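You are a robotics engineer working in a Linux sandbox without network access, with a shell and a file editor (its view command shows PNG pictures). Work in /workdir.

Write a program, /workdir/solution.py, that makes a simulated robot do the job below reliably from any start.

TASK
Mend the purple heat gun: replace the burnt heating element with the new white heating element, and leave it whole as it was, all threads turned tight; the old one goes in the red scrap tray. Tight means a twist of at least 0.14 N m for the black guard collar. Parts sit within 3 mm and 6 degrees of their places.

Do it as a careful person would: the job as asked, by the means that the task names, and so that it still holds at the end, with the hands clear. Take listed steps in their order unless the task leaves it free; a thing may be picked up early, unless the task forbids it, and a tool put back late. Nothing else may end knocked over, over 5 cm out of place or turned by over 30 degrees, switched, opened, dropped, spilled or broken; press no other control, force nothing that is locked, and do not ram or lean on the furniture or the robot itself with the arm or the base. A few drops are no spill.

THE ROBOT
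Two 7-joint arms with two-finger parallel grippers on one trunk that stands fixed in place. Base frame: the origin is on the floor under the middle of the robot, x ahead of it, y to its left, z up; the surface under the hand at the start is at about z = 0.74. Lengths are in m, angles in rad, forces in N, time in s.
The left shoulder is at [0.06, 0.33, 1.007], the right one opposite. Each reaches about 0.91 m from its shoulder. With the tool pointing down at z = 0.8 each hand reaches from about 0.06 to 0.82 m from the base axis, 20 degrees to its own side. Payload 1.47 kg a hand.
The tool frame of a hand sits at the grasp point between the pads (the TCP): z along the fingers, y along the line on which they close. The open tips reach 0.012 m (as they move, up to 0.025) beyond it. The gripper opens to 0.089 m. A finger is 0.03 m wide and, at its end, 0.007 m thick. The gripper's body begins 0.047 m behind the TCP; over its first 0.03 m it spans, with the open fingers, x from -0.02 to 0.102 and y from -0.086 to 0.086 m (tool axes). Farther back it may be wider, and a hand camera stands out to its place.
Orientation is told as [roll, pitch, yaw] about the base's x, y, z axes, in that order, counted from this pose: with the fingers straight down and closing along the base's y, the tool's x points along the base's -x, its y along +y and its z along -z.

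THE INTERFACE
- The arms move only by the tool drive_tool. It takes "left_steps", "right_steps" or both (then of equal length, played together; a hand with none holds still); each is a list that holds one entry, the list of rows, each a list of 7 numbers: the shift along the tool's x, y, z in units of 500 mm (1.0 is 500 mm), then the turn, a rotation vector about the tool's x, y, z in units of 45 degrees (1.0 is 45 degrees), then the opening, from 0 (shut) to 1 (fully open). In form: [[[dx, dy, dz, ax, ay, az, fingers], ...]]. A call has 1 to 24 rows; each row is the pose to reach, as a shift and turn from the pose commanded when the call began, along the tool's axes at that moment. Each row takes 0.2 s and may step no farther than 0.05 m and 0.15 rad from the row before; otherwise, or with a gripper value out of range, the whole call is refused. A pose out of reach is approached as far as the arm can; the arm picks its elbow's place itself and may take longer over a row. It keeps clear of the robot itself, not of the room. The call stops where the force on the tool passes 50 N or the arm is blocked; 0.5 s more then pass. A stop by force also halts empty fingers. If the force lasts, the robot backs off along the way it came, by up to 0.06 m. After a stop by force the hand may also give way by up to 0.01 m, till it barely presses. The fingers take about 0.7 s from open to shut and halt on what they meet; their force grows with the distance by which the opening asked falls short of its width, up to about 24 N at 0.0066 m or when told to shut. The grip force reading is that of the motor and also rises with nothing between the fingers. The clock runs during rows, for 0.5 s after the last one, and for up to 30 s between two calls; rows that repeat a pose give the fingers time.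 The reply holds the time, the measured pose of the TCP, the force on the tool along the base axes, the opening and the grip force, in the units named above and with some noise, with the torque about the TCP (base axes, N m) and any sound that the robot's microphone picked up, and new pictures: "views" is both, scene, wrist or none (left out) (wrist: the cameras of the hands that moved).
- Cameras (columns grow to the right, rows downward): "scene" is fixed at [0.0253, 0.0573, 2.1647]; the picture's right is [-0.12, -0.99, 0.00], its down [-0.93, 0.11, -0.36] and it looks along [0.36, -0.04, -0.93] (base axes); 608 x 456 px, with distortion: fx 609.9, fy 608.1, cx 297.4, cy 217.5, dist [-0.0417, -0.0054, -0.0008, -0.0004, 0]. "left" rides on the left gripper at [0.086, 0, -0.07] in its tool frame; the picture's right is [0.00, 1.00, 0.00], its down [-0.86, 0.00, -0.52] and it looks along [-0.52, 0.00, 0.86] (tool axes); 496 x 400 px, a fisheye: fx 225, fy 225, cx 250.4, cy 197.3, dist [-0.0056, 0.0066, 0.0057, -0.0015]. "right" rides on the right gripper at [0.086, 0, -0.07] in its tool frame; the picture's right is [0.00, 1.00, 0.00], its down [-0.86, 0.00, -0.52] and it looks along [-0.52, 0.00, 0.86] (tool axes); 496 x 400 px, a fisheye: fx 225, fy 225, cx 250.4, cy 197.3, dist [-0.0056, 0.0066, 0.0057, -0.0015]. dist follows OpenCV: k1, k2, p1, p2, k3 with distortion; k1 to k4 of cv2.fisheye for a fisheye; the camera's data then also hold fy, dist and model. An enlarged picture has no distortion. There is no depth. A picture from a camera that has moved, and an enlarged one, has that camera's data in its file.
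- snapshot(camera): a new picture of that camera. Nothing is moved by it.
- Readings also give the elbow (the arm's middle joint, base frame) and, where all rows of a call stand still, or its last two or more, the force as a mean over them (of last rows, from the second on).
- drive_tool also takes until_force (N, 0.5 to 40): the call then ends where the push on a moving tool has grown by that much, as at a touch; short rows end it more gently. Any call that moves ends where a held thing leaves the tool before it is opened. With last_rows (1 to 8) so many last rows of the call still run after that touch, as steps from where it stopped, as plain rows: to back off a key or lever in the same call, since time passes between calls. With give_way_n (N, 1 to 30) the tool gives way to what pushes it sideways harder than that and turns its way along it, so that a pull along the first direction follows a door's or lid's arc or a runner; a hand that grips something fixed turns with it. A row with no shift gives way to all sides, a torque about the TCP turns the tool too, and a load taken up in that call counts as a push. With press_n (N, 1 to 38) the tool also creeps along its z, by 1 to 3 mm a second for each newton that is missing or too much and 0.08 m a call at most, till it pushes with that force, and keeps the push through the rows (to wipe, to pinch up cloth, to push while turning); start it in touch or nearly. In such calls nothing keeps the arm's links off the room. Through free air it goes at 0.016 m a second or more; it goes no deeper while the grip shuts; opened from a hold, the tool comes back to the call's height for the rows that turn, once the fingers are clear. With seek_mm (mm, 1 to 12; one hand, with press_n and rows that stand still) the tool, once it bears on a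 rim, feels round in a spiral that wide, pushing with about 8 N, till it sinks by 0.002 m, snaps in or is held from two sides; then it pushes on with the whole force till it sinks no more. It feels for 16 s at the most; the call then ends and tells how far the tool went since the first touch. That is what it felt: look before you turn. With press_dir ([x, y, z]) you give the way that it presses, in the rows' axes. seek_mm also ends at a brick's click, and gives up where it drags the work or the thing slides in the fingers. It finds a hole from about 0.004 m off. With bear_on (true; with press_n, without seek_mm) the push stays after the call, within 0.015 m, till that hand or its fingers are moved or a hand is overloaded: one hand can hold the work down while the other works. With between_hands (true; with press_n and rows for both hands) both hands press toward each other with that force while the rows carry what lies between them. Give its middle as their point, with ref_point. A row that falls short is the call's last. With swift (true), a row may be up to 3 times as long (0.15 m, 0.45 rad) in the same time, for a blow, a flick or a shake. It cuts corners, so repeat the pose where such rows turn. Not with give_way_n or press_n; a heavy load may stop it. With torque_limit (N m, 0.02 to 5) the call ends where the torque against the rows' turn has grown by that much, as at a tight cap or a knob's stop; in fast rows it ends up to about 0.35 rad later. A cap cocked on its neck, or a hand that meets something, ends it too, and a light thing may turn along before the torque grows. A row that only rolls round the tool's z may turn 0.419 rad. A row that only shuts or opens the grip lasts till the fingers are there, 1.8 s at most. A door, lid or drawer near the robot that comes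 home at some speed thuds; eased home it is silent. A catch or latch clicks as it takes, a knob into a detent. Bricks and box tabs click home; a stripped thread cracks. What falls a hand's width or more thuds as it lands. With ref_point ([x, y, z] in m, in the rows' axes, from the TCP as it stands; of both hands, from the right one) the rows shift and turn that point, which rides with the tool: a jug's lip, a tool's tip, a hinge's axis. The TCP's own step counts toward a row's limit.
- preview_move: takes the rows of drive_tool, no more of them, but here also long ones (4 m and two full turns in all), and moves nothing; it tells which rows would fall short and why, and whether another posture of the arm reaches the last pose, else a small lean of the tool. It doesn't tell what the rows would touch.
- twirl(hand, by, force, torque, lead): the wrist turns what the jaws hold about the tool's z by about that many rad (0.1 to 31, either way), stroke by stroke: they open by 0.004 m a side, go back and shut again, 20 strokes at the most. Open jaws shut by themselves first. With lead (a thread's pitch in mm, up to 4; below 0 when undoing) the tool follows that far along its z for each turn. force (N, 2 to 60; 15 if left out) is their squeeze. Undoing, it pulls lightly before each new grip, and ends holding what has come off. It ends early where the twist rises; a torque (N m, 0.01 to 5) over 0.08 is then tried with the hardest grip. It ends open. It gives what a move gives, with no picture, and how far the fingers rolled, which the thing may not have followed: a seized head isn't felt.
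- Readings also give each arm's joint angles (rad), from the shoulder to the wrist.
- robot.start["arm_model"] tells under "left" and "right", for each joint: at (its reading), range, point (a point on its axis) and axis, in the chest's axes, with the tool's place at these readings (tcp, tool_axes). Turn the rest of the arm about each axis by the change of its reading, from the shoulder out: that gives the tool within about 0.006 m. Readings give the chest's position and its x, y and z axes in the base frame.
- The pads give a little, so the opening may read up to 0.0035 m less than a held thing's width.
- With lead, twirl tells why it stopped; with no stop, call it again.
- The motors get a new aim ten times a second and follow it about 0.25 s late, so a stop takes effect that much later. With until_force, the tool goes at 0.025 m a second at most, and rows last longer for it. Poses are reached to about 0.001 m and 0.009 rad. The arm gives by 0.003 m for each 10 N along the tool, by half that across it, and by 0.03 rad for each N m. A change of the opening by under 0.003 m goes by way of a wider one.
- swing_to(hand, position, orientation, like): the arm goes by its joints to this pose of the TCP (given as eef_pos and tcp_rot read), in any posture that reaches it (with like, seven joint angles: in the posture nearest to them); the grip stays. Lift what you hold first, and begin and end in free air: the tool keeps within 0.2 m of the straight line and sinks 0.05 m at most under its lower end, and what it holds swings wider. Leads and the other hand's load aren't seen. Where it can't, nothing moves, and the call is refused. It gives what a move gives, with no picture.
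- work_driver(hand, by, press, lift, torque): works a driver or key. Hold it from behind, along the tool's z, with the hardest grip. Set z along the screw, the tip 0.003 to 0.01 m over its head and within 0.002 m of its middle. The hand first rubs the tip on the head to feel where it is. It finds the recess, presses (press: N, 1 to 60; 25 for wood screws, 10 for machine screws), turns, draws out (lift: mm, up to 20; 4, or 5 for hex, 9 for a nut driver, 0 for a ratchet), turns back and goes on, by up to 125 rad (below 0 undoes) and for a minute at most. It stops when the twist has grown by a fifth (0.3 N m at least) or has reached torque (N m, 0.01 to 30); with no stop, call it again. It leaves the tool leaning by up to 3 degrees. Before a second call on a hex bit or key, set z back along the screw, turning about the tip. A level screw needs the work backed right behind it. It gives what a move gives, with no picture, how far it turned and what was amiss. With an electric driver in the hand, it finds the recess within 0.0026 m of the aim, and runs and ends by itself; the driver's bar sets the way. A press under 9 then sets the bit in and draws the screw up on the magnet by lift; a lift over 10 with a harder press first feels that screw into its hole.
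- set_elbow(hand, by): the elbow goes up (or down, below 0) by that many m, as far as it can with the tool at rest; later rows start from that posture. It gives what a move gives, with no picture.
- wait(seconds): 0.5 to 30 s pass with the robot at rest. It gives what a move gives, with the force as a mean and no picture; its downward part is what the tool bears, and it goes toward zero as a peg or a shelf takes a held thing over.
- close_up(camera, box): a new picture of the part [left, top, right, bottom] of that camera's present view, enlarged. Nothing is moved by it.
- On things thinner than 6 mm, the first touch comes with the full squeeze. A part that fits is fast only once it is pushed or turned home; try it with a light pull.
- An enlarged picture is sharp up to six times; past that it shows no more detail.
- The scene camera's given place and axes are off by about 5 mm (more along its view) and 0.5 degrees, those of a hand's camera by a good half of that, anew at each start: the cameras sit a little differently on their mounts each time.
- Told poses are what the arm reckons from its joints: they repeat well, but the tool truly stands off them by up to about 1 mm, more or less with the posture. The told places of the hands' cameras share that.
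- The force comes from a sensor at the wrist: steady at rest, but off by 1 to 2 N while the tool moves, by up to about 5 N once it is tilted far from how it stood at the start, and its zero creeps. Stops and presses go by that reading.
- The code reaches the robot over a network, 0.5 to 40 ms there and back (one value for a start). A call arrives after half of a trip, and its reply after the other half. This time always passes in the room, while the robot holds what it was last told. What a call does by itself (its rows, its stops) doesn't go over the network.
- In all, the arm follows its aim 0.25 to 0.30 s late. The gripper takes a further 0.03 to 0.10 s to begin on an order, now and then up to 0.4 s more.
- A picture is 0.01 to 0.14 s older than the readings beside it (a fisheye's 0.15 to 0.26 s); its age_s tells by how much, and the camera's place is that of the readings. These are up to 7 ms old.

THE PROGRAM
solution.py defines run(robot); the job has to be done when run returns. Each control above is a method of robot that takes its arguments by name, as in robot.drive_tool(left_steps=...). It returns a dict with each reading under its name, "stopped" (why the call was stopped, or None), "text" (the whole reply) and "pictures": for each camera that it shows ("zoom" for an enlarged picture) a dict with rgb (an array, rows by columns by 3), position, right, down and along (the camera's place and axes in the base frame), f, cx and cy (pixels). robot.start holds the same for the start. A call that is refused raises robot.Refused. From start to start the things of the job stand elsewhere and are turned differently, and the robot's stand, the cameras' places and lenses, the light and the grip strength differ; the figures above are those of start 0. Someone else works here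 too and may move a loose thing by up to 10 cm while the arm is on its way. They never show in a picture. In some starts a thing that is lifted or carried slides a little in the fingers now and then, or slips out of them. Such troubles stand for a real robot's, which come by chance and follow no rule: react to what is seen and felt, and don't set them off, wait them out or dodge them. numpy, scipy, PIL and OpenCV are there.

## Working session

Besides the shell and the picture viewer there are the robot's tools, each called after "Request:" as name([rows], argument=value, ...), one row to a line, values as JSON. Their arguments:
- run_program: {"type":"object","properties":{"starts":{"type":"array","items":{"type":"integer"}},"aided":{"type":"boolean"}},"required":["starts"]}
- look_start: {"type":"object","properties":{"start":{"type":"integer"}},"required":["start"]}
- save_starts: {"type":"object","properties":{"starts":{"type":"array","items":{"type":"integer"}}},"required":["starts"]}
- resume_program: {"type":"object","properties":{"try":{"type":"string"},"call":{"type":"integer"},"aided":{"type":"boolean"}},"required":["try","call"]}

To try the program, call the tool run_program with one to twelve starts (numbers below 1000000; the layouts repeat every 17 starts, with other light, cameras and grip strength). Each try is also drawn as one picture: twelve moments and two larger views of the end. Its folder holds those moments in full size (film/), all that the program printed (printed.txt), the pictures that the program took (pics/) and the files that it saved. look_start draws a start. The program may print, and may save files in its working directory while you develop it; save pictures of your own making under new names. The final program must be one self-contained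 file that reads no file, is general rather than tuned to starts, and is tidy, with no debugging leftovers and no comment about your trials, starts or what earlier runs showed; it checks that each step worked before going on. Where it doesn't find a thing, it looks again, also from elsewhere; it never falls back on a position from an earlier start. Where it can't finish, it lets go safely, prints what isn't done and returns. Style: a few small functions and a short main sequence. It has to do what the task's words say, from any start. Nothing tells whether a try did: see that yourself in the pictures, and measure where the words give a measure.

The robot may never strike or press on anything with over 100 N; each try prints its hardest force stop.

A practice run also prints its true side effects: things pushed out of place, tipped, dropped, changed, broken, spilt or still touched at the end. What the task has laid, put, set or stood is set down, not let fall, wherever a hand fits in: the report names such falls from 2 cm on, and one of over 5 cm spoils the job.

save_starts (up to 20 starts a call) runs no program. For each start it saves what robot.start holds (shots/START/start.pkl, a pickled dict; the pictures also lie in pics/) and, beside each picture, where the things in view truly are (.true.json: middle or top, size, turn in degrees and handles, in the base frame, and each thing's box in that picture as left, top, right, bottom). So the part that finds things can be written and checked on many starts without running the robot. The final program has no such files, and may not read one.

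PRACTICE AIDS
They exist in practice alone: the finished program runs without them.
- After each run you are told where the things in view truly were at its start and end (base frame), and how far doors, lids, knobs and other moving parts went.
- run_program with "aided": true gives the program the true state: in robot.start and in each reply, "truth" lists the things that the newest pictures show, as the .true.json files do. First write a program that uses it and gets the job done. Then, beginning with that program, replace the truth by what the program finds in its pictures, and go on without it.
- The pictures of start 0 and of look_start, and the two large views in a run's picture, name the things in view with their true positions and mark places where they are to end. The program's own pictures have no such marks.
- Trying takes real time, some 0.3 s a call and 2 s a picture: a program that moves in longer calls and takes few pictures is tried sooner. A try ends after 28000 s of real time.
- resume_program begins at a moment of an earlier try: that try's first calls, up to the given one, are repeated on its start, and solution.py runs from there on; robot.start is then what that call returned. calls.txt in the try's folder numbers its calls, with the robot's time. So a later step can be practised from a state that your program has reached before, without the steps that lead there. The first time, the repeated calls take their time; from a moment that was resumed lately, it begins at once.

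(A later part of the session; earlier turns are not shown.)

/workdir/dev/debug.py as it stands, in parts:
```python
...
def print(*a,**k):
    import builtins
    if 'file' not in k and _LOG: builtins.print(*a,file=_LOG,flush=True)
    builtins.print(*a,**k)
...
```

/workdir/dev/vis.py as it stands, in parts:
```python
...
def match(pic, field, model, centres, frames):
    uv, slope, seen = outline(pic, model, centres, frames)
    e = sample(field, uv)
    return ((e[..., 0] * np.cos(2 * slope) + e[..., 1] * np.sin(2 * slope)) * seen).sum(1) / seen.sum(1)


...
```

```bash
cd /workdir; for s in 38 41; do echo "#### $s"; sed -n '/== step 4/,/== step 5/p' runs/022_start$s/log.txt | cut -c1-200 | grep -v travel | head -32; done; echo "#### 39"; sed -n '/== step 7/,$p' runs/022_start39/log.txt | cut -c1-260 | grep -v travel
```

```text
#### 38
== step 4 put the burnt element in the tray call 141 t 306.3
028 t311 r burnt  1.17 [0.4943, -0.0797, 0.8894] d[-1.4 -0.7 -0.1] [ 0.1 -0.1 -0. ] err [ 0.3  1.3 -0.6] tilt 0 yaw -89.0 | 1s confirm<pick<fetch<scrap
   >> 316.6 right ['heard: pop'] fingers<grasp<pick<fetch<scrap
   grasp r burnt element [0.4845, -0.0798, 0.9153] [-0.  -0.6  0. ] open 0.0261 load -0.1 room -0.0228 clutter 663
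   >> 318.0 right ['heard: snap'] draw_off<pick<fetch<scrap
TROUBLE ('the burnt element sticks in the gun',) draw_off<pick<fetch<scrap call 151
Trouble: the burnt element sticks in the gun
== step 4 put the burnt element in the tray call 154 t 325.5
029 t329 r burnt  1.16 [0.4951, -0.0785, 0.8893] d[ 0.5  1.3 -0.8] [-0.3 -0.2  0. ] err [ 0.1  1.5 -0.7] tilt 0 yaw -90.0 | 1s confirm<pick<fetch<scrap
   >> 336.2 right ['heard: pop'] fingers<grasp<pick<fetch<scrap
   grasp r burnt element [0.4853, -0.0785, 0.9152] [-0.01 -0.61  0.  ] open 0.0261 load -0.2 room -0.0236 clutter 663
   >> 337.6 right ['heard: snap'] draw_off<pick<fetch<scrap
TROUBLE ('the burnt element sticks in the gun',) draw_off<pick<fetch<scrap call 166
Trouble: the burnt element sticks in the gun
== step 4 put the burnt element in the tray call 169 t 344.6
030 t348 r burnt  1.16 [0.4954, -0.0778, 0.8894] d[-0.7  0.3 -0.5] [-0.3 -0.   0. ] err [-0.6  1.2 -0.6] tilt 0 yaw -90.0 | 1s confirm<pick<fetch<scrap
   >> 355.7 right ['heard: pop'] fingers<grasp<pick<fetch<scrap
   grasp r burnt element [0.4856, -0.0778, 0.9154] [-0.   -0.61  0.  ] open 0.0261 load 0.2 room -0.0243 clutter 663
   >> 357.1 right ['heard: snap'] draw_off<pick<fetch<scrap
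TROUBLE ('the burnt element sticks in the gun',) draw_off<pick<fetch<scrap call 181
Trouble: the burnt element sticks in the gun
== step 4 put the burnt element in the tray call 184 t 363.7
031 t367 r burnt  1.13 [0.4956, -0.0784, 0.8899] d[-0.2 -1.1 -1. ] [-0.  -0.1  0. ] err [-0.4  0.6 -0.1] tilt 0 yaw -90.0 | 1s confirm<pick<fetch<scrap
   grasp r burnt element [0.4859, -0.0784, 0.9158] [ 0.01 -0.6  -0.  ] open 0.0261 load 0.1 room -0.0239 clutter 663
   >> 373.8 right ['heard: pop'] draw_off<pick<fetch<scrap
   patch is_red 0.0 None
   patch is_red 0.0089 [ 0.486 -0.367  0.76 ]
032 t390 r burnt  1.11 [0.4853, -0.366, 0.7963] d[-0.5  1.5 -0.1] [ 0.   0.4 -1.1] err [ 0.3  0.  -0.7] tilt 91 yaw -180.0 | 1s measure_hold<set_down<scrap
   touch True r [0.4869, -0.3945, 0.77] open 0.0261 set_down<scrap
033 t401 r burnt  1.37 [0.4846, -0.3679, 0.7566] d[-2.4 -0.8  1.6] [90.   0.6 11. ] err [ 0.6 -0.9 -0.4] tilt 90 yaw 180.0 | 2s confirm<scrap
   patch is_red 0.0 None
   patch is_red 0.0143 [ 0.486 -0.373  0.76 ]
#### 41
== step 4 put the burnt element in the tray call 134 t 291.8
024 t296 r burnt  1.19 [0.5946, -0.0324, 0.8899] d[-1.4 -1.1  0.4] [-0.2 -0.5  0. ] err [ 0.6 -1.4 -0.1] tilt 0 yaw -89.0 | 1s confirm<pick<fetch<scrap
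   grasp r burnt element [0.5847, -0.0323, 0.9158] [ 0.01 -0.61 -0.  ] open 0.026 load -0.4 room -0.0236 clutter 357
TROUBLE ('the burnt element sticks in the gun',) draw_off<pick<fetch<scrap call 144
Trouble: the burnt element sticks in the gun
== step 4 put the burnt element in the tray call 147 t 309.6
025 t314 r burnt  1.16 [0.5942, -0.0316, 0.8896] d[-0.   0.1 -1.3] [-0.1 -0.2 -0. ] err [ 0.2 -1.6 -0.4] tilt 0 yaw -89.0 | 1s confirm<pick<fetch<scrap
   grasp r burnt element [0.5844, -0.0315, 0.9156] [-0.   -0.62  0.01] open 0.026 load -0.7 room -0.0226 clutter 357
   >> 321.8 right ['heard: pop'] draw_off<pick<fetch<scrap
   patch is_red 0.0 None
   patch is_red 0.0099 [ 0.585 -0.314  0.76 ]
026 t339 r burnt  1.15 [0.5864, -0.3147, 0.7967] d[ 1.6 -0.4 -0.3] [-0.1  0.9 -0.2] err [ 0.4 -0.7 -0.3] tilt 90 yaw 180.0 | 1s measure_hold<set_down<scrap
   touch True r [0.5829, -0.3395, 0.7707] open 0.026 set_down<scrap
027 t350 r burnt  1.37 [0.5843, -0.3144, 0.7577] d[0.5 0.2 2.7] [90.3  0.4 -0.8] err [ 1.3 -1.4  0.7] tilt 90 yaw 180.0 | 3s confirm<scrap
   patch is_red 0.0 None
   patch is_red 0.0138 [ 0.586 -0.321  0.76 ]
== step 5 plug in the white element call 179 t 358.7
#### 39
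== step 7 screw the collar on tight call 236 t 449.6
042 t451 r tube 1.44 [0.5431, -0.0321, 0.8986] d[-0.4 -0.2 -0.4] [-0.  0.  0.] err [-0.9 -1.1 -0.4] tilt 0 yaw -115.0 | 1s sight<put_on<refit_collar
043 t460 r collar 1.27 [0.3742, 0.1801, 0.7554] d[ 0.1 -0.3 -1.6] [-0.  0.  0.] err [-0.8 -1.9  0.4] tilt 0 yaw -99.0 | 1s confirm<pick<fetch<put_on<refit_collar
   grasp r collar [0.3742, 0.1801, 0.7754] [-0.   -0.01  0.42] open 0.052 load -0.3 room 0.0200 clutter 1057
044 t473 r collar 1.11 [0.5438, -0.0336, 0.9651] d[ 0.2 -1.7 -0. ] [-0.3  0.5 -0. ] err [-1.2 -1.6  0.1] tilt 0 yaw -126.0 | 1s measure_hold<insert<put_on<refit_collar
   aim [0.5419, -0.0305, 0.8959] [-0.001 -0.016 -0.047]
   touch True r [0.5426, -0.0308, 0.8965] open 0.052 insert<put_on<refit_collar
   >> 537.8 right ['fingers rolled: 12.706', 'strokes: 6', 'stopped: the twist at the wrist rose to the torque asked for'] twirl<refit_collar
045 t549 r tube 1.39 [0.5441, -0.0329, 0.8972] d[ 1.  -0.8 -1.8] [-0.  0.  0.] err [-0.9 -1.9 -1.8] tilt 0 yaw -116.0 | 1s sight<refit_collar
046 t549 r collar 0.78 [0.5443, -0.0322, 0.8712] d[0.2 0.7 1.2] [-0.  0.  0.] err [-1.7 -1.2  1.2] tilt 0 yaw -128.0 | 1s refit_collar
TROUBLE ('the collar is not screwed home',) lose<refit_collar call 270
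Trouble: the collar is not screwed home
047 t551 r collar 0.94 [0.5446, -0.032, 0.8705] d[  0.4   0.9 -31.5] [-0.8  1.2  0. ] err [-1.4 -1.   0.5] tilt 0 yaw -128.0 | 1s fell_back<search<recover
== step 7 screw the collar on tight call 272 t 551.1
048 t553 r tube 1.38 [0.5447, -0.032, 0.899] d[0.6 0.9 0. ] [-0.  0.  0.] err [-0.3 -1.   0. ] tilt 0 yaw -116.0 | 0s sight<unscrew<pick<fetch<put_on<refit_collar
   >> 620.1 right ['fingers rolled: -12.741', 'strokes: 5', 'stopped: it has come off its thread and is still held'] twirl<unscrew<pick<fetch<put_on<refit_collar
049 t624 r collar 1.14 [0.5435, -0.0336, 0.9636] d[-1.7 -1.3  0.1] [-0.7  1.1  0. ] err [-0.5 -1.6  0.6] tilt 1 yaw -128.0 | 1s measure_hold<insert<put_on<refit_collar
   aim [0.5461, -0.0308, 0.897] [ 0.012 -0.019 -0.045]
   touch True r [0.5456, -0.0309, 0.9554] open 0.0516 insert<put_on<refit_collar
   touch True r [0.5462, -0.0313, 0.9552] open 0.0516 insert<put_on<refit_collar
   touch True r [0.5464, -0.0299, 0.9553] open 0.0516 insert<put_on<refit_collar
   touch True r [0.5468, -0.0311, 0.955] open 0.0516 insert<put_on<refit_collar
   touch True r [0.5457, -0.0313, 0.9553] open 0.0516 insert<put_on<refit_collar
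   touch True r [0.5456, -0.0292, 0.9551] open 0.0516 insert<put_on<refit_collar
   touch True r [0.5468, -0.0321, 0.9552] open 0.0516 insert<put_on<refit_collar
   touch True r [0.547, -0.0295, 0.9551] open 0.0516 insert<put_on<refit_collar
050 t653 r collar 1.18 [0.5454, -0.0311, 0.9481] d[0.3 0.  0.3] [-0.1  0.6  0. ] err [-0.6 -1.1  0.1] tilt 0 yaw -128.0 | 1s measure_hold<insert<put_on<refit_collar
   aim [0.5455, -0.0308, 0.8967] [ 0.014 -0.029 -0.045]
   touch True r [0.5461, -0.0307, 0.9553] open 0.0516 insert<put_on<refit_collar
   touch True r [0.5455, -0.031, 0.9552] open 0.0516 insert<put_on<refit_collar
   touch True r [0.5455, -0.0311, 0.955] open 0.0516 insert<put_on<refit_collar
   touch True r [0.546, -0.0295, 0.955] open 0.0516 insert<put_on<refit_collar
   touch True r [0.5455, -0.032, 0.9552] open 0.0516 insert<put_on<refit_collar
   touch True r [0.5447, -0.0296, 0.9551] open 0.0516 insert<put_on<refit_collar
   touch True r [0.5466, -0.0312, 0.9552] open 0.0516 insert<put_on<refit_collar
   touch True r [0.5462, -0.0302, 0.9549] open 0.0516 insert<put_on<refit_collar
   touch True r [0.5448, -0.031, 0.955] open 0.0516 insert<put_on<refit_collar
   touch True r [0.5458, -0.0292, 0.9551] open 0.0516 insert<put_on<refit_collar
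   touch True r [0.5475, -0.0304, 0.9552] open 0.0516 insert<put_on<refit_collar
   touch True r [0.5443, -0.0315, 0.8973] open 0.0516 insert<put_on<refit_collar
   >> 751.3 right ['fingers rolled: 12.776', 'strokes: 6', 'stopped: the twist at the wrist rose to the torque asked for'] twirl<refit_collar
051 t763 r tube 1.38 [0.5445, -0.0323, 0.898] d[-0.2 -0.3 -1. ] [-0.  0.  0.] err [-0.5 -1.3 -1. ] tilt 0 yaw -115.0 | 0s sight<refit_collar
052 t763 r collar 0.80 [0.5449, -0.0322, 0.8707] d[0.4 0.2 0.7] [-0.  0.  0.] err [-1.1 -1.2  0.7] tilt 0 yaw -130.0 | 0s refit_collar
```

```bash
cd /workdir; cat > dev/pecks.py <<'E'
import glob,re,sys,numpy as np
np.set_printoptions(suppress=True,precision=1,linewidth=200)
for f in sorted(glob.glob('/workdir/runs/0[2-9]*/log.txt')):
    if int(f.split('/')[3][:3])<int(sys.argv[1]): continue
    aim=None; T=[]; out=[]
    def flush():
        global T
        if T: out.append('%s %s n=%d off %s'%(kind,side,len(T),((np.array(T[-1])-aim)*1000)))
        T=[]
    for l in open(f):
        m=re.match(r'   aim (\[.*?\])',l)
        if m: flush(); aim=np.array(eval(m[1]))
        m=re.match(r'   touch \w+ (\w) (\[.*?\]) open (\S+) insert',l)
        if m: T.append(eval(m[2])); side=m[1]; w=float(m[3]); kind='elem' if w<0.029 else 'tube' if w<0.04 else 'coll'
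    flush(); print(f.split('/')[3],' | '.join(out))
E
python dev/pecks.py 21; head -c 1500 runs/022_start33/calls.txt; python dev/off.py 2 500 runs/022_start35/04[12]_tube.pkl runs/022_start35/05[23]_tube.pkl
```

```text
021_start23 
021_start26 elem r n=9 off [ 0.9  1.4 11.5] | elem r n=24 off [ 1.5  1.6 11.3] | elem r n=1 off [0.4 0.2 0.3] | tube l n=1 off [0.1 0.  0.5] | coll l n=1 off [ 0.2 -0.4  0.6]
021_start30 elem r n=1 off [ 0.6 -0.1  0. ] | tube r n=1 off [0. 0. 0.] | coll r n=1 off [0.1 0.2 0.4]
021_start33 
022_start23 elem r n=1 off [ 0.2  0.  -0.4] | tube r n=8 off [ 0.   1.7 32.2] | tube r n=6 off [-0.7  0.2  2. ] | elem r n=1 off [ 0.4  0.1 -0.2] | tube r n=1 off [0.1 0.8 0.3] | coll r n=2 off [ 0.  -0.2  0.7]
022_start33 elem r n=5 off [1.4 0.4 0.1] | tube r n=9 off [ 0.6  0.5 -0.4] | tube r n=8 off [ 1.1 -0.4 -0.3] | tube r n=8 off [0.7 0.9 3.8] | tube r n=2 off [ 0.7 -0.8 -0.2]
022_start34 elem r n=1 off [ 0.2 -0.3 -0.1] | tube r n=1 off [ 0.5  0.7 -0.7] | coll r n=2 off [-0.8  0.   0. ]
022_start35 elem r n=1 off [ 0.5  0.  -0.6] | elem r n=1 off [0.3 0.3 0.1]
022_start36 elem r n=1 off [ 0.6 -0.1  0. ] | tube l n=3 off [ 0.2 -0.7  0.7] | coll l n=8 off [0.6 0.6 5.9] | coll l n=1 off [-0.4  0.4  0.9]
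022_start38 elem r n=4 off [ 0.  -0.1 -0.8] | tube r n=1 off [0.4 0.  0.1] | coll r n=1 off [-0.3 -0.7  0.7]
022_start39 elem r n=1 off [ 0.5  0.1 -0.2] | tube r n=4 off [1.3 0.4 0.3] | coll r n=1 off [ 0.7 -0.3  0.6] | coll r n=8 off [ 0.9  1.3 58.1] | coll r n=12 off [-1.2 -0.7  0.6]
022_start41 elem r n=1 off [ 1.   0.4 -0.9] | tube r n=1 off [ 0.3  0.6 -0.1] | coll r n=2 off [-0.2 -0.2  0.5]
1 1.1 s wait
2 1.1 s snapshot
3 2.1 s wait
4 2.1 s snapshot
5 2.1 s snapshot
6 2.2 s snapshot
7 2.3 s snapshot
8 2.3 s snapshot
9 3.1 s drive_tool
10 5.2 s swing_to
11 7.3 s drive_tool
12 7.3 s close_up
13 9.6 s drive_tool
14 11.8 s swing_to
15 12.6 s drive_tool
16 14.2 s swing_to
17 16.2 s drive_tool
18 17.6 s drive_tool
19 17.6 s close_up
20 20.1 s drive_tool
21 20.1 s close_up
22 22.6 s drive_tool
23 22.6 s close_up
24 25.0 s drive_tool
25 27.2 s swing_to
26 27.9 s drive_tool
27 32.2 s swing_to
28 34.3 s drive_tool
29 35.4 s drive_tool
30 36.6 s drive_tool
31 36.6 s close_up
32 40.9 s drive_tool
33 41.0 s close_up
34 45.3 s drive_tool
35 45.3 s close_up
36 48.0 s drive_tool
37 48.0 s close_up
38 50.5 s drive_tool
39 50.5 s close_up
40 53.0 s drive_tool
41 53.0 s close_up
42 55.5 s drive_tool
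43 57.5 s swing_to
44 60.5 s drive_tool
45 60.5 s close_up
46 65.7 s drive_tool
47 65.7 s close_up
48 69.9 s close_up
49 74.6 s drive_tool
50 75.6 s drive_tool
51 80.2 s swing_to
52 81.9 s drive_tool
53 83.1 s drive_tool
54 87.0 s drive_tool
55 87.0 s close_up
56 90.5 s drive_tool
57 91.5 s drive_tool
58 92.5 s drive_tool
59 94.8 s drive_tool
60 96.0 s drive_tool
61 97.9 s drive_tool
62 99.8 s drive_tool
63 102.6 s drive_tool
64 103.8 s drive_tool
65 108.2 s drive_tool
66 108.2 s close_up
67 111.2 s drive_tool
68 114.0 s drive_tool
69 115.2 s drive_tool
70 116.8 s drive_tool
71 118.5 s drive_tool
72 119.7 s drive_tool
73 120.9 s drive_tool
74 122.6 s drive_tool
75 124.4 s drive_tool
76
```

View /workdir/dev/m0.png

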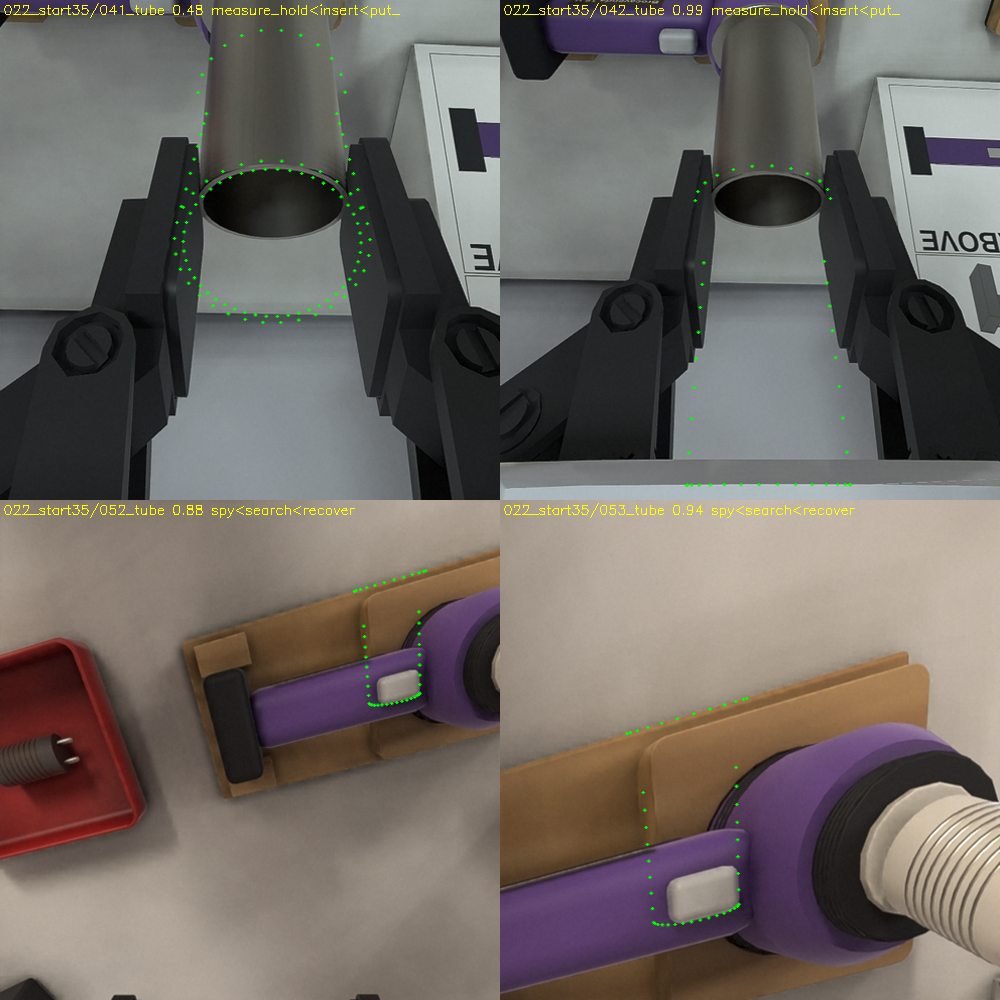

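```bash
cd /workdir; cat dev/kin.py; cat dev/x_pull.py; grep -hv travel runs/020_start28/log.txt | cut -c1-220 | head -60
```

```text
import numpy as np, pickle
from scipy.spatial.transform import Rotation as Rot
from scipy.optimize import least_squares
DOWN=np.diag([-1.,1,-1])
def rpy(r=0,p=0,y=0): return Rot.from_euler('xyz',[r,p,y]).as_matrix()@DOWN
S=pickle.load(open('shots/0/start.pkl','rb'))
def fk(side,q):
    m=S['arm_model'][side]; R=np.eye(3); t=np.array([0,0,1.007]); pts=[]
    for a,p,d in zip(m['axis'],m['point'],np.array(q)-m['at']):
        p=np.array(p); pts.append(R@p+t); Q=Rot.from_rotvec(np.array(a)*d).as_matrix()
        t=t+R@(p-Q@p); R=R@Q
    return R@m['tcp']+t, R@np.array(m['tool_axes']).T, pts
def ik(side,p,R,q0=None):
    m=S['arm_model'][side]; rg=np.array(m['range']); q0=np.array(m['at'] if q0 is None else q0)
    def f(q):
        P,Q,pts=fk(side,q); return np.r_[(P-p)*100,Rot.from_matrix(Q@R.T).as_rotvec()*30,0.02*(q-q0)]
    s=least_squares(f,np.clip(q0,rg[:,0]+.06,rg[:,1]-.06),bounds=(rg[:,0]+.05,rg[:,1]-.05),max_nfev=60)
    return s.x,np.linalg.norm(s.fun[:6])
if __name__=='__main__':
    for g in [(0.495,-0.08),(0.645,-0.03),(0.645,0.07),(0.595,0.12)]:
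        for side in ('right','left'):
            out=[]
            for sgn in (1,-1):
                q=None
                for y in range(0,121,15):
                    q,e=ik(side,np.array([*g,0.93]),rpy(0,-np.pi/4,np.radians(sgn*y)),q)
                    if e<0.02: out.append((sgn*y,round(fk(side,q)[2][3][2],2)))
            print(g,side,sorted(set((a,float(b)) for a,b in out)))

def scrap(bench, part):
    hand = bench.fetch(part)
    r=hand.robot
    def rep(tag):
        heard=[l for l in hand.reply['text'].split('\n') if 'heard' in l]
        w=r.wait(seconds=0.5)
        T=r.close_up(camera='right',box=[100,0,400,300])['truth']
        print(tag,hand.pos.round(4).tolist(),w['right_contact_force'],w['right_torque'],[(t['name'][:6],t.get('centre')) for t in T if t['name'].startswith(('purple','burnt'))],heard)
        return bool(heard)
    p0=hand.pos.copy(); a0=hand.angles.copy()
    try:
        for off,step in (([0.002,0,0],0.006),([0,0,0],0.006),([0,0,0],0.002),([0,0,0],0.02),([0,0.002,0],0.006),([-0.002,0,0],0.006),([0,-0.002,0],0.006),([0.002,0,0],0.02)):
            hand.go(p0+np.array(off),a0); rep('side %s %s'%(off,step))
            hand.go(hand.pos+0.007*UP,step=step,rest=0); rep('  pulled')
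            hand.go(p0+0.002*UP,a0,step=0.003); hand.touch(0.005,10); rep('  seated')
            hand.grip=0.04; hand.go(); hand.go(p0,a0); hand.fingers(0)
    except Trouble as e: print(e)
    raise SystemExit
== step 4 put the burnt element in the tray call 150 t 314.2
001 t319 r burnt  1.21 [0.5946, -0.0805, 0.8898] d[-1.2 -0.4  0.3] [ 0.3 -0.1  0. ] err [ 0.6 -0.5 -0.2] tilt 0 yaw -89.0 | 1s confirm<pick<fetch<scrap
   >> 326.7 right ['heard: pop'] scrap
side [0.002, 0, 0] 0.006 [0.5863, -0.0804, 0.9157] [-1.8, -0.5, 1.3] [-0.02, 0.1, -0.01] [('burnt ', [0.596, -0.081, 0.89]), ('purple', [0.595, -0.137, 0.81])] ['heard: pop']
  pulled [0.5864, -0.0803, 0.9219] [-1.2, -0.1, -0.7] [-0.02, 0.04, -0.04] [('burnt ', [0.596, -0.08, 0.896]), ('purple', [0.595, -0.137, 0.81])] []
   >> 331.9 right ['heard: snap'] touch<scrap
   touch False r [0.5846, -0.0804, 0.9153] open 0.026 scrap
  seated [0.5846, -0.0804, 0.9153] [-1.1, -1.0, 4.0] [-0.09, 0.08, -0.03] [('burnt ', [0.595, -0.081, 0.89]), ('purple', [0.595, -0.137, 0.81])] ['heard: snap']
   >> 337.7 right ['heard: pop'] scrap
side [0, 0, 0] 0.006 [0.5851, -0.0808, 0.9152] [0.0, -1.9, -0.8] [-0.04, 0.01, -0.01] [('burnt ', [0.595, -0.081, 0.892]), ('purple', [0.595, -0.137, 0.81])] ['heard: pop']
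  pulled [0.5845, -0.0804, 0.9227] [0.1, -0.2, -0.5] [0.04, 0.02, 0.0] [('burnt ', [0.595, -0.081, 0.899]), ('purple', [0.595, -0.137, 0.81])] []
   touch False r [0.5842, -0.0806, 0.9136] open 0.026 scrap
  seated [0.5842, -0.0806, 0.9136] [-0.5, -0.5, 2.4] [0.01, -0.02, -0.02] [('burnt ', [0.595, -0.081, 0.89]), ('purple', [0.595, -0.137, 0.81])] []
side [0, 0, 0] 0.002 [0.5847, -0.0805, 0.9157] [-1.3, -0.3, 0.3] [0.04, 0.08, -0.01] [('burnt ', [0.595, -0.081, 0.891]), ('purple', [0.595, -0.137, 0.81])] []
  pulled [0.5848, -0.0804, 0.9228] [-1.4, -0.1, 0.1] [-0.01, 0.03, -0.03] [('burnt ', [0.595, -0.081, 0.897]), ('purple', [0.595, -0.137, 0.81])] []
   >> 353.8 right ['heard: snap'] touch<scrap
   touch False r [0.5846, -0.0806, 0.9147] open 0.026 scrap
  seated [0.5846, -0.0806, 0.9147] [-1.8, -1.1, 4.5] [-0.16, 0.0, -0.05] [('burnt ', [0.595, -0.081, 0.89]), ('purple', [0.595, -0.137, 0.81])] ['heard: snap']
   >> 359.6 right ['heard: pop'] scrap
side [0, 0, 0] 0.02 [0.5839, -0.0802, 0.9157] [0.8, -0.3, -0.2] [0.03, -0.05, 0.0] [('burnt ', [0.594, -0.08, 0.893]), ('purple', [0.595, -0.137, 0.81])] ['heard: pop']
  pulled [0.5839, -0.0801, 0.9217] [0.1, -0.2, -0.4] [0.05, 0.0, -0.01] [('burnt ', [0.594, -0.08, 0.899]), ('purple', [0.595, -0.137, 0.81])] []
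   touch False r [0.5841, -0.0803, 0.9135] open 0.026 scrap
  seated [0.5841, -0.0803, 0.9135] [0.0, 0.1, 1.5] [0.02, -0.02, -0.02] [('burnt ', [0.594, -0.081, 0.891]), ('purple', [0.595, -0.137, 0.81])] []
side [0, 0.002, 0] 0.006 [0.5848, -0.08, 0.9153] [-0.8, -2.7, -0.1] [-0.12, -0.02, -0.04] [('burnt ', [0.594, -0.08, 0.891]), ('purple', [0.594, -0.137, 0.81])] []
  pulled [0.5847, -0.0794, 0.9223] [-0.5, -2.6, -1.8] [-0.08, 0.0, -0.03] [('burnt ', [0.594, -0.079, 0.898]), ('purple', [0.595, -0.136, 0.81])] []
   >> 375.2 right ['heard: snap'] touch<scrap
   touch False r [0.5847, -0.0791, 0.9138] open 0.026 scrap
  seated [0.5847, -0.0791, 0.9138] [1.3, 0.5, 2.6] [-0.13, -0.04, 0.02] [('burnt ', [0.594, -0.079, 0.89]), ('purple', [0.595, -0.136, 0.81])] ['heard: snap']
side [-0.002, 0, 0] 0.006 [0.584, -0.0804, 0.9152] [2.4, -0.4, -0.2] [0.2, -0.2, 0.0] [('burnt ', [0.594, -0.08, 0.89]), ('purple', [0.595, -0.137, 0.81])] []
  pulled [0.583, -0.0805, 0.9198] [-0.5, -0.5, -5.6] [0.28, 0.18, -0.08] [('burnt ', [0.593, -0.08, 0.895]), ('purple', [0.594, -0.137, 0.815])] []
   >> 384.5 right ['heard: pop'] scrap
   touch False r [0.5846, -0.0798, 0.9161] open 0.026 scrap
  seated [0.5846, -0.0798, 0.9161] [0.1, -0.4, 2.0] [0.04, -0.03, 0.01] [('burnt ', [0.594, -0.08, 0.89]), ('purple', [0.594, -0.137, 0.81])] []
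side [0, -0.002, 0] 0.006 [0.5839, -0.0813, 0.9152] [-1.2, 2.2, -0.1] [0.07, 0.03, -0.02] [('burnt ', [0.595, -0.082, 0.891]), ('purple', [0.594, -0.138, 0.81])] []
  pulled [0.5843, -0.0819, 0.9207] [-0.7, 2.6, -1.2] [0.14, 0.07, 0.01] [('burnt ', [0.595, -0.082, 0.896]), ('purple', [0.595, -0.138, 0.81])] []
   touch False r [0.5849, -0.081, 0.915] open 0.026 scrap
  seated [0.5849, -0.081, 0.915] [-1.3, -0.3, 2.4] [-0.11, 0.11, -0.02] [('burnt ', [0.595, -0.081, 0.89]), ('purple', [0.595, -0.137, 0.81])] []
side [0.002, 0, 0] 0.02 [0.5858, -0.081, 0.9157] [-2.1, -1.0, 1.1] [0.02, 0.15, -0.08] [('burnt ', [0.596, -0.081, 0.89]), ('purple', [0.595, -0.138, 0.81])] []
   >> 403.5 right ['heard: pop'] scrap
  pulled [0.586, -0.0808, 0.9222] [-0.9, -1.1, -1.1] [-0.02, 0.06, -0.02] [('burnt ', [0.596, -0.081, 0.896]), ('purple', [0.595, -0.138, 0.81])] ['heard: pop']
   >> 406.8 right ['heard: snap'] touch<scrap
   touch False r [0.5851, -0.0802, 0.9158] open 0.026 scrap
  seated [0.5851, -0.0802, 0.9158] [-1.7, -1.6, 4.8] [0.0, 0.0, -0.07] [('burnt ', [0.596, -0.081, 0.89]), ('purple', [0.595, -0.137, 0.81])] ['heard: snap']
   >> 411.4 right ['heard: pop'] fingers<scrap
```

```bash
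cd /workdir; sed -n '/== step 6/,/TROUBLE/p' runs/022_start23/log.txt | cut -c1-200;  sed -n '/== step 7/,$p' runs/022_start36/log.txt | cut -c1-200; grep -h "tube.*measure_hold\|collar.*measure_hold\|white.*measure_hold\|burnt.*measure_hold" runs/022_*/log.txt | awk '{print $4,$5}' | sort | awk '{a[$1]=a[$1]" "$2} END{for(k in a) print k,a[k]}'
```

```text
== step 6 put the tube back call 227 t 436.7
   travel r [ 0.545 -0.031  0.985] [ 0.    0.   -0.05] 2s [ 0.9  0.4 -0.4  1.6  0.2  1.3 -2.6] over_gun<sight<put_on<refit_tube
034 t439 r white  0.90 [0.5443, -0.0324, 0.8895] d[-0.7 -1.   0. ] [-0.  0.  0.] err [ 0.3 -1.4 -0.5] tilt 0 yaw 91.0 | 1s sight<put_on<refit_tube
   travel r [0.376 0.06  0.841] [0.   0.   0.29] 6s [ 1.2  0.3 -0.3  2.1  0.1  0.8 -2.6] pick<fetch<put_on<refit_tube
035 t447 r tube 1.73 [0.3761, 0.0599, 0.7726] d[-0.3 -0.3 -2.4] [-0.  0.  0.] err [ 1.1 -1.1 -0.4] tilt 0 yaw -94.0 | 1s confirm<pick<fetch<put_on<refit_tube
   grasp r tube [0.3761, 0.0599, 0.7896] [ 0.   -0.01  0.29] open 0.0324 load 0.4 room 0.0200 clutter 773
   >> 457.6 right ['heard: pop'] travel<over_gun<put_on<refit_tube
   travel r [ 0.544 -0.032  0.985] [ 0.    0.   -0.05] 5s [ 0.9  0.4 -0.5  1.6  0.2  1.3 -2.6] over_gun<put_on<refit_tube
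036 t458 r tube 0.55 [0.5366, -0.0329, 0.9553] d[ -6.9  -0.6 -12.7] [ 0.4 -2.5 -0. ] err [ 0.6 -0.9 16.3] tilt 17 yaw -108.0 | 1s measure_hold<insert<put_on<refit_tube
037 t458 r tube 0.96 [0.5306, -0.0317, 0.9443] d[-12.8   0.6 -23.6] [-5.9 18.2  0. ] err [-5.4  0.3  5.3] tilt 17 yaw -108.0 | 1s measure_hold<insert<put_on<refit_tube
   aim [0.5428, -0.032, 0.942] [ 0.003 -0.34  -0.038]
   touch True r [0.5419, -0.0331, 0.9776] open 0.0316 insert<put_on<refit_tube
   touch True r [0.5415, -0.0316, 0.9758] open 0.0316 insert<put_on<refit_tube
   touch True r [0.5426, -0.0324, 0.9784] open 0.0316 insert<put_on<refit_tube
   touch True r [0.5421, -0.0311, 0.9758] open 0.0316 insert<put_on<refit_tube
   touch True r [0.5429, -0.0319, 0.9784] open 0.0316 insert<put_on<refit_tube
   touch True r [0.5411, -0.0321, 0.9728] open 0.0316 insert<put_on<refit_tube
   touch True r [0.5428, -0.0323, 0.9756] open 0.0316 insert<put_on<refit_tube
   touch True r [0.5428, -0.0303, 0.9742] open 0.0316 insert<put_on<refit_tube
038 t491 r tube 0.63 [0.5412, -0.0317, 0.9754] d[-4.6 -0.2  3.5] [-6.2 11.4  0. ] err [ 0.2 -0.7  4.4] tilt 22 yaw -106.0 | 1s measure_hold<insert<put_on<refit_tube
039 t491 r tube 1.23 [0.5414, -0.0319, 0.9708] d[-4.4 -0.4 -1.2] [-9.1 26.1  0. ] err [ 0.4 -0.9 -0.2] tilt 22 yaw -106.0 | 1s measure_hold<insert<put_on<refit_tube
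   aim [0.5265, -0.0316, 0.9395] [ 0.005 -0.821 -0.002]
   touch True r [0.5264, -0.0318, 0.9444] open 0.0316 insert<put_on<refit_tube
   touch True r [0.5259, -0.0316, 0.9441] open 0.0316 insert<put_on<refit_tube
   touch True r [0.5262, -0.0326, 0.9437] open 0.0316 insert<put_on<refit_tube
   touch True r [0.5266, -0.0304, 0.9432] open 0.0316 insert<put_on<refit_tube
   touch True r [0.5277, -0.0319, 0.9439] open 0.0316 insert<put_on<refit_tube
   touch True r [0.5258, -0.0314, 0.9415] open 0.0316 insert<put_on<refit_tube
   travel r [ 0.544 -0.032  0.985] [ 0.    0.   -0.05] 5s [ 0.8  0.3 -0.3  1.6  0.1  1.3 -2.6] over_gun<sight<refit_tube
040 t524 r tube 1.61 [0.5451, -0.0334, 0.8985] d[ 0.8 -1.  -0.5] [-0.  0.  0.] err [ 0.1 -2.4 -0.5] tilt 0 yaw -105.0 | 1s sight<refit_tube
TROUBLE ('the element has come loose',) refit_tube call 294
== step 6 put the tube back call 294 t 523.9
   travel r [ 0.545 -0.033  0.965] [ 0.    0.   -0.05] 2s [ 0.8  0.3 -0.3  1.6  0.1  1.2 -2.6] pick<take_off<refit_tube
041 t528 r tube 1.70 [0.5447, -0.032, 0.8993] d[-0.4  1.4  0.8] [-0.3  0.2  0. ] err [-0.3 -1.   0.3] tilt 0 yaw -105.0 | 1s confirm<pick<take_off<refit_tube
   grasp r tube [0.5447, -0.032, 0.9163] [ 0.    0.   -0.04] open 0.032 load 0.5 room -0.0226 clutter 773
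   travel r [0.375 0.03  0.83 ] [ 0.  -0.  -0.2] 9s [ 1.1  0.2 -0.2  2.2  0.1  0.7 -2.1] set_down<put_aside<take_off<refit_tube
042 t547 r tube 0.44 [0.3811, 0.0255, 0.8295] d[ 6.6 -4.6 17. ] [ 6.9 -6.1 -0. ] err [-12.9  -0.5  42.5] tilt 43 yaw -112.0 | 1s measure_hold<set_down<put_aside<take_off<refit_tube
043 t547 r tube 1.15 [0.3836, 0.0233, 0.8312] d[ 9.1 -6.8 18.7] [ 0.9 19.4 -0. ] err [-10.4  -2.7  44.2] tilt 43 yaw -112.0 | 1s measure_hold<set_down<put_aside<take_off<refit_tube
   touch True r [0.3661, 0.0382, 0.7761] open 0.0316 set_down<put_aside<take_off<refit_tube
   travel r [ 0.535 -0.032  0.965] [ 0.   -0.61  0.  ] 6s [ 1.1  0.  -0.4  2.2 -0.7  0.5 -2. ] pick<fetch<plug_in<refit_tube
044 t566 r white  1.34 [0.5439, -0.0321, 0.8909] d[-0.4  0.3  1.4] [ 0.3  0.3 -0. ] err [-1.1 -1.1 -0.1] tilt 0 yaw 90.0 | 1s confirm<pick<fetch<plug_in<refit_tube
   grasp r white element [0.5341, -0.032, 0.9168] [ 0.   -0.61 -0.  ] open 0.0265 load 1.6 room -0.0238 clutter 773
045 t576 r white  1.61 [0.5451, -0.0318, 0.9292] d[ 0.3 -0.3 -6.9] [-2.4 -1.1 -0.4] err [ 0.1 -0.8  0.2] tilt 2 yaw 90.0 | 1s measure_hold<plug_in<refit_tube
   travel r [ 0.56  -0.033  0.96 ] [ 0.   -0.61  0.  ] 6s [ 1.1  0.1 -0.5  2.1 -0.6  0.5 -2. ] plug_in<refit_tube
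046 t582 r socket 1.82 [0.5438, -0.0322, 0.8703] d[-1.3  1.2  0.3] [-0.   0.   0.3]  | 0s plug_in<refit_tube
   aim [0.5327, -0.0306, 0.9228] [-0.044 -0.626  0.03 ]
047 t584 r white  1.60 [0.5437, -0.0306, 0.92] d[ 0.3 -0.2  0.2] [ 0.1  0.1 -0.9] err [-0.3 -0.6 -0. ] tilt 2 yaw 90.0 | 2s measure_hold<insert<plug_in<refit_tube
   aim [0.5324, -0.0306, 0.9226] [-0.042 -0.624  0.045]
   >> 589.1 right ['heard: snap'] touch<insert<plug_in<refit_tube
   touch True r [0.5328, -0.0305, 0.9224] open 0.0265 insert<plug_in<refit_tube
   touch True r [0.5332, -0.0305, 0.9222] open 0.0261 plug_in<refit_tube
   travel r [ 0.545 -0.033  0.985] [ 0.    0.   -0.05] 4s [ 0.9  0.4 -0.5  1.6  0.2  1.3 -2.6] over_gun<sight<put_on<refit_tube
048 t598 r white  0.89 [0.5446, -0.0323, 0.8895] d[-0.5  1.1  0. ] [-0.  0.  0.] err [ 0.6 -1.3 -0.5] tilt 0 yaw 91.0 | 1s sight<put_on<refit_tube
   travel r [0.375 0.031 0.848] [0.   0.   0.25] 6s [ 1.2  0.2 -0.4  2.2  0.1  0.8 -2.6] pick<fetch<put_on<refit_tube
049 t605 r tube 0.35 [0.3858, 0.0209, 0.7784] d[ 11.1 -10.3   3.4] [-0.  0.  0.] err [-16.2  -9.1  20.4] tilt 94 yaw -101.0 | 1s confirm<pick<fetch<put_on<refit_tube
   travel l [0.375 0.031 1.025] [ 0.    0.   -0.16] 512s [ 0.4 -0.2  0.4  2.   0.1  1.3 -2.6] search<pick<fetch<put_on<refit_tube
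050 t617 l tube 1.32 [0.4013, 0.032, 0.7574] d[ 26.6   0.8 -17.6] [-100.9  -78.3 -100.7] err [-0.7  2.  -0.6] tilt 94 yaw -101.0 | 4s spy<search<pick<fetch<put_on<refit_tube
051 t617 l tube 1.42 [0.4011, 0.0319, 0.7578] d[ -0.2  -0.1 -17.2] [-107.4  -77.9 -107.1] err [-0.9  1.9 -0.2] tilt 94 yaw -101.0 | 3s spy<search<pick<fetch<put_on<refit_tube
   travel r [0.401 0.032 0.825] [-0.    0.    6.08] 8s [ 0.3  0.3  0.5  2.1 -0.2  0.8 -2. ] pick<fetch<put_on<refit_tube
052 t636 r tube 1.49 [0.4026, 0.0292, 0.7577] d[ 1.5 -2.8 -0.5] [-11.7  -3.7   0. ] err [ 0.6 -0.8 -0.3] tilt 94 yaw -101.0 | 1s confirm<pick<fetch<put_on<refit_tube
   grasp r tube [0.4026, 0.0292, 0.7747] [-0.    0.   -0.21] open 0.0316 load 0.9 room 0.0200 clutter 0
   travel r [ 0.375 -0.089  0.813] [-0.    0.07  1.57] 17s [ 0.6  0.1  0.1  2.5 -0.1  0.7  2.3] set_down<put_aside<fetch<put_on<refit_tube
053 t661 r tube 1.55 [0.3749, -0.0915, 0.7967] d[ 0.2 -1.5  0.3] [-0.3  0.   0. ] err [-0.1 -0.5 -0.3] tilt 90 yaw 0.0 | 1s measure_hold<set_down<put_aside<fetch<put_on<refit_t
   touch True r [0.3757, -0.0874, 0.7765] open 0.0316 set_down<put_aside<fetch<put_on<refit_tube
   travel r [ 0.376 -0.104  0.82 ] [ 0.    0.96 -1.57] 17s [ 1.   0.1 -0.8  2.6  1.5  1.  -2.6] pick<fetch<put_on<refit_tube
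054 t690 r tube 1.38 [0.3755, -0.0912, 0.7581] d[ 0.  -1.5 -0.2] [90.7 -3.8  0. ] err [ 0.5 -2.2  0.1] tilt 94 yaw 2.0 | 1s confirm<pick<fetch<put_on<refit_tube
   grasp r tube [0.3757, -0.1051, 0.768] [-0.01  0.96 -1.57] open 0.0316 load 2.0 room 0.0200 clutter 0
   travel r [0.363 0.032 0.826] [ 0.   -0.68 -0.2 ] 13s [ 1.   0.2  0.1  2.3 -1.1  0.7 -0.9] set_down<put_aside<fetch<put_on<refit_tube
055 t710 r tube 1.44 [0.3747, 0.028, 0.8114] d[ 0.4 -1.6 -2.1] [ 0.3 -1.5 -0. ] err [-0.3 -1.  -0.6] tilt 1 yaw 64.0 | 1s measure_hold<set_down<put_aside<fetch<put_on<refit_t
   touch True r [0.3631, 0.0338, 0.7882] open 0.0316 set_down<put_aside<fetch<put_on<refit_tube
   travel r [0.375 0.03  0.84 ] [0.   0.   0.25] 11s [ 1.1  0.2 -0.2  2.2  0.1  0.8 -2.6] pick<fetch<put_on<refit_tube
056 t732 r tube 1.75 [0.3763, 0.0298, 0.7725] d[ 1.2 -0.4 -2.5] [-0.  0.  0.] err [ 1.3 -1.2 -0.5] tilt 0 yaw 64.0 | 1s confirm<pick<fetch<put_on<refit_tube
   grasp r tube [0.3763, 0.0298, 0.7895] [0.   0.   0.24] open 0.032 load 0.2 room 0.0200 clutter 0
   travel r [ 0.545 -0.032  0.985] [ 0.    0.   -0.05] 5s [ 0.8  0.4 -0.4  1.6  0.1  1.3 -2.6] over_gun<put_on<refit_tube
057 t746 r tube 1.65 [0.5457, -0.0326, 0.968] d[ 0.  -1.   0.8] [-0.2 -0.2  0. ] err [ 0.7 -0.6  0. ] tilt 0 yaw 47.0 | 1s measure_hold<insert<put_on<refit_tube
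   aim [0.5437, -0.0314, 0.9147] [ 0.005  0.003 -0.044]
   touch True r [0.5438, -0.0306, 0.915] open 0.032 insert<put_on<refit_tube
   travel r [ 0.545 -0.032  0.985] [ 0.    0.   -0.05] 4s [ 0.8  0.3 -0.3  1.6  0.1  1.3 -2.6] over_gun<sight<refit_tube
058 t762 r tube 1.65 [0.5443, -0.0318, 0.8988] d[-0.3  0.5 -0.2] [-0.  0.  0.] err [ 0.3 -0.8 -0.2] tilt 0 yaw 47.0 | 0s sight<refit_tube
== step 7 screw the collar on tight call 437 t 762.5
   travel r [ 0.544 -0.032  0.985] [ 0.    0.   -0.05] 1s [ 0.8  0.3 -0.3  1.6  0.1  1.3 -2.6] over_gun<sight<put_on<refit_collar
059 t764 r tube 1.65 [0.5441, -0.032, 0.8992] d[-0.2 -0.2  0.2] [-0.  0.  0.] err [ 0.1 -1.   0.2] tilt 0 yaw 47.0 | 0s sight<put_on<refit_collar
   travel r [0.375 0.18  0.826] [0.   0.   0.42] 7s [ 1.1  0.6 -0.1  1.6  0.1  0.9 -2.6] pick<fetch<put_on<refit_collar
060 t773 r collar 1.31 [0.3751, 0.1797, 0.7553] d[ 0.1 -0.7 -1.7] [-0.  0.  0.] err [ 0.1 -1.3  0.3] tilt 0 yaw -99.0 | 1s confirm<pick<fetch<put_on<refit_collar
   grasp r collar [0.3751, 0.1797, 0.7753] [0.   0.   0.42] open 0.0519 load 0.1 room 0.0200 clutter 0
   travel r [ 0.544 -0.032  0.985] [ 0.    0.   -0.05] 6s [ 0.8  0.3 -0.3  1.6  0.1  1.2 -2.6] over_gun<put_on<refit_collar
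061 t785 r collar 1.13 [0.5454, -0.034, 0.9661] d[ 0.3 -1.2  0.3] [-0.3  0.4 -0. ] err [-0.6 -1.   0.1] tilt 0 yaw -126.0 | 1s measure_hold<insert<put_on<refit_collar
   aim [0.5435, -0.0307, 0.8962] [ 0.004 -0.008 -0.049]
   touch True r [0.5436, -0.0295, 0.9018] open 0.0519 insert<put_on<refit_collar
   touch True r [0.5435, -0.0309, 0.8969] open 0.0519 insert<put_on<refit_collar
   >> 854.0 right ['fingers rolled: 12.706', 'strokes: 6', 'stopped: the twist at the wrist rose to the torque asked for'] twirl<refit_collar
   travel r [ 0.544 -0.032  0.985] [ 0.    0.   -0.05] 12s [ 0.6  0.3 -0.1  1.6  0.   1.2 -2.6] over_gun<sight<refit_collar
062 t867 r tube 1.54 [0.5455, -0.0324, 0.8985] d[ 1.4 -0.4 -0.5] [-0.  0.  0.] err [-0.5 -1.4 -0.5] tilt 0 yaw 46.0 | 1s sight<refit_collar
063 t867 r collar 0.83 [0.5461, -0.0324, 0.8706] d[0.7 0.1 0.6] [-0.  0.  0.] err [ 0.1 -1.4  0.6] tilt 0 yaw -128.0 | 1s refit_collar
== step 7 screw the collar on tight call 221 t 407.1
   travel l [0.545 0.069 0.985] [0.   0.   0.11] 1s [ 0.2  0.3  0.3  1.7 -0.1  1.2 -2.5] over_gun<sight<put_on<refit_collar
033 t408 l tube 1.49 [0.5447, 0.0687, 0.8993] d[-0.2 -0.2  0.3] [-0.  0.  0.] err [-0.3 -0.3  0.3] tilt 0 yaw -71.0 | 0s sight<put_on<refit_collar
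   travel l [0.375 0.21  0.826] [0.   0.   0.24] 7s [ 0.2 -0.2  0.2  2.7  0.1  0.6 -2.6] pick<fetch<put_on<refit_collar
034 t417 l collar 1.30 [0.3749, 0.2103, 0.7561] d[ 0.3  0.1 -0.9] [-0.  0.  0.] err [-0.1  0.3  1.1] tilt 0 yaw 94.0 | 1s confirm<pick<fetch<put_on<refit_collar
   grasp l collar [0.3749, 0.2103, 0.7761] [0.01 0.   0.24] open 0.0512 load -0.0 room 0.0200 clutter 49
   travel l [0.545 0.069 0.985] [0.   0.   0.11] 5s [ 0.3  0.3  0.3  1.7 -0.1  1.2 -2.5] over_gun<put_on<refit_collar
035 t429 l collar 1.10 [0.5449, 0.0678, 0.9661] d[-0.2  0.1 -0.2] [-0.5  0.4  0. ] err [-1.1 -0.2  1.1] tilt 0 yaw 86.0 | 1s measure_hold<insert<put_on<refit_collar
   aim [0.5443, 0.0681, 0.8959] [ 0.014 -0.009  0.105]
   touch True l [0.5446, 0.0681, 0.9017] open 0.0512 insert<put_on<refit_collar
   touch True l [0.5438, 0.0674, 0.9019] open 0.0512 insert<put_on<refit_collar
   touch True l [0.5443, 0.0674, 0.9018] open 0.0512 insert<put_on<refit_collar
   touch True l [0.5448, 0.0686, 0.9019] open 0.0512 insert<put_on<refit_collar
   touch True l [0.5446, 0.0681, 0.9018] open 0.0512 insert<put_on<refit_collar
   touch True l [0.5443, 0.0688, 0.9017] open 0.0512 insert<put_on<refit_collar
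   touch True l [0.5447, 0.0674, 0.9015] open 0.0512 insert<put_on<refit_collar
   touch True l [0.5449, 0.0687, 0.9018] open 0.0512 insert<put_on<refit_collar
036 t462 l collar 1.08 [0.5462, 0.0697, 0.9483] d[ 0.5 -0.1 -0.2] [ 0.2  1.6 -0. ] err [ 0.2 -0.3  0.3] tilt 1 yaw 86.0 | 1s measure_hold<insert<put_on<refit_collar
   aim [0.5433, 0.0684, 0.8961] [ 0.003 -0.035  0.105]
   touch True l [0.5429, 0.0688, 0.897] open 0.0512 insert<put_on<refit_collar
   >> 534.6 left ['fingers rolled: 12.182', 'strokes: 6', 'stopped: the twist at the wrist rose to the torque asked for'] twirl<refit_collar
   travel l [0.545 0.069 0.985] [0.   0.   0.11] 6s [ 0.1  0.3  0.5  1.7 -0.1  1.2 -2.4] over_gun<sight<refit_collar
037 t541 l tube 1.40 [0.545, 0.0688, 0.8993] d[0.4 0.1 0.3] [-0.  0.  0.] err [ 0.  -0.2  0.3] tilt 0 yaw -67.0 | 1s sight<refit_collar
038 t541 l collar 0.77 [0.5449, 0.0689, 0.8709] d[-0.1  0.1  0.9] [-0.  0.  0.] err [-0.1 -0.1  0.9] tilt 0 yaw 85.0 | 1s refit_collar
white  0.90 1.00 1.00 1.00 1.01 1.01 1.05 1.14 1.16 1.17 1.18 1.18 1.19 1.21 1.23 1.24 1.24 1.26 1.26 1.26 1.34 1.35 1.35 1.35 1.35 1.40 1.40 1.60 1.61
tube  0.44 0.48 0.55 0.63 0.96 0.99 1.15 1.23 1.36 1.44 1.51 1.55 1.57 1.57 1.59 1.60 1.60 1.61 1.61 1.61 1.62 1.62 1.63 1.65 1.66 1.70 1.72 1.73 1.73 1.74
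collar  1.05 1.06 1.08 1.08 1.10 1.11 1.11 1.13 1.14 1.15 1.18 1.18 1.18 1.19 1.21 1.21 1.22
burnt  0.90 0.93 1.01 1.04 1.05 1.11 1.14 1.15
```

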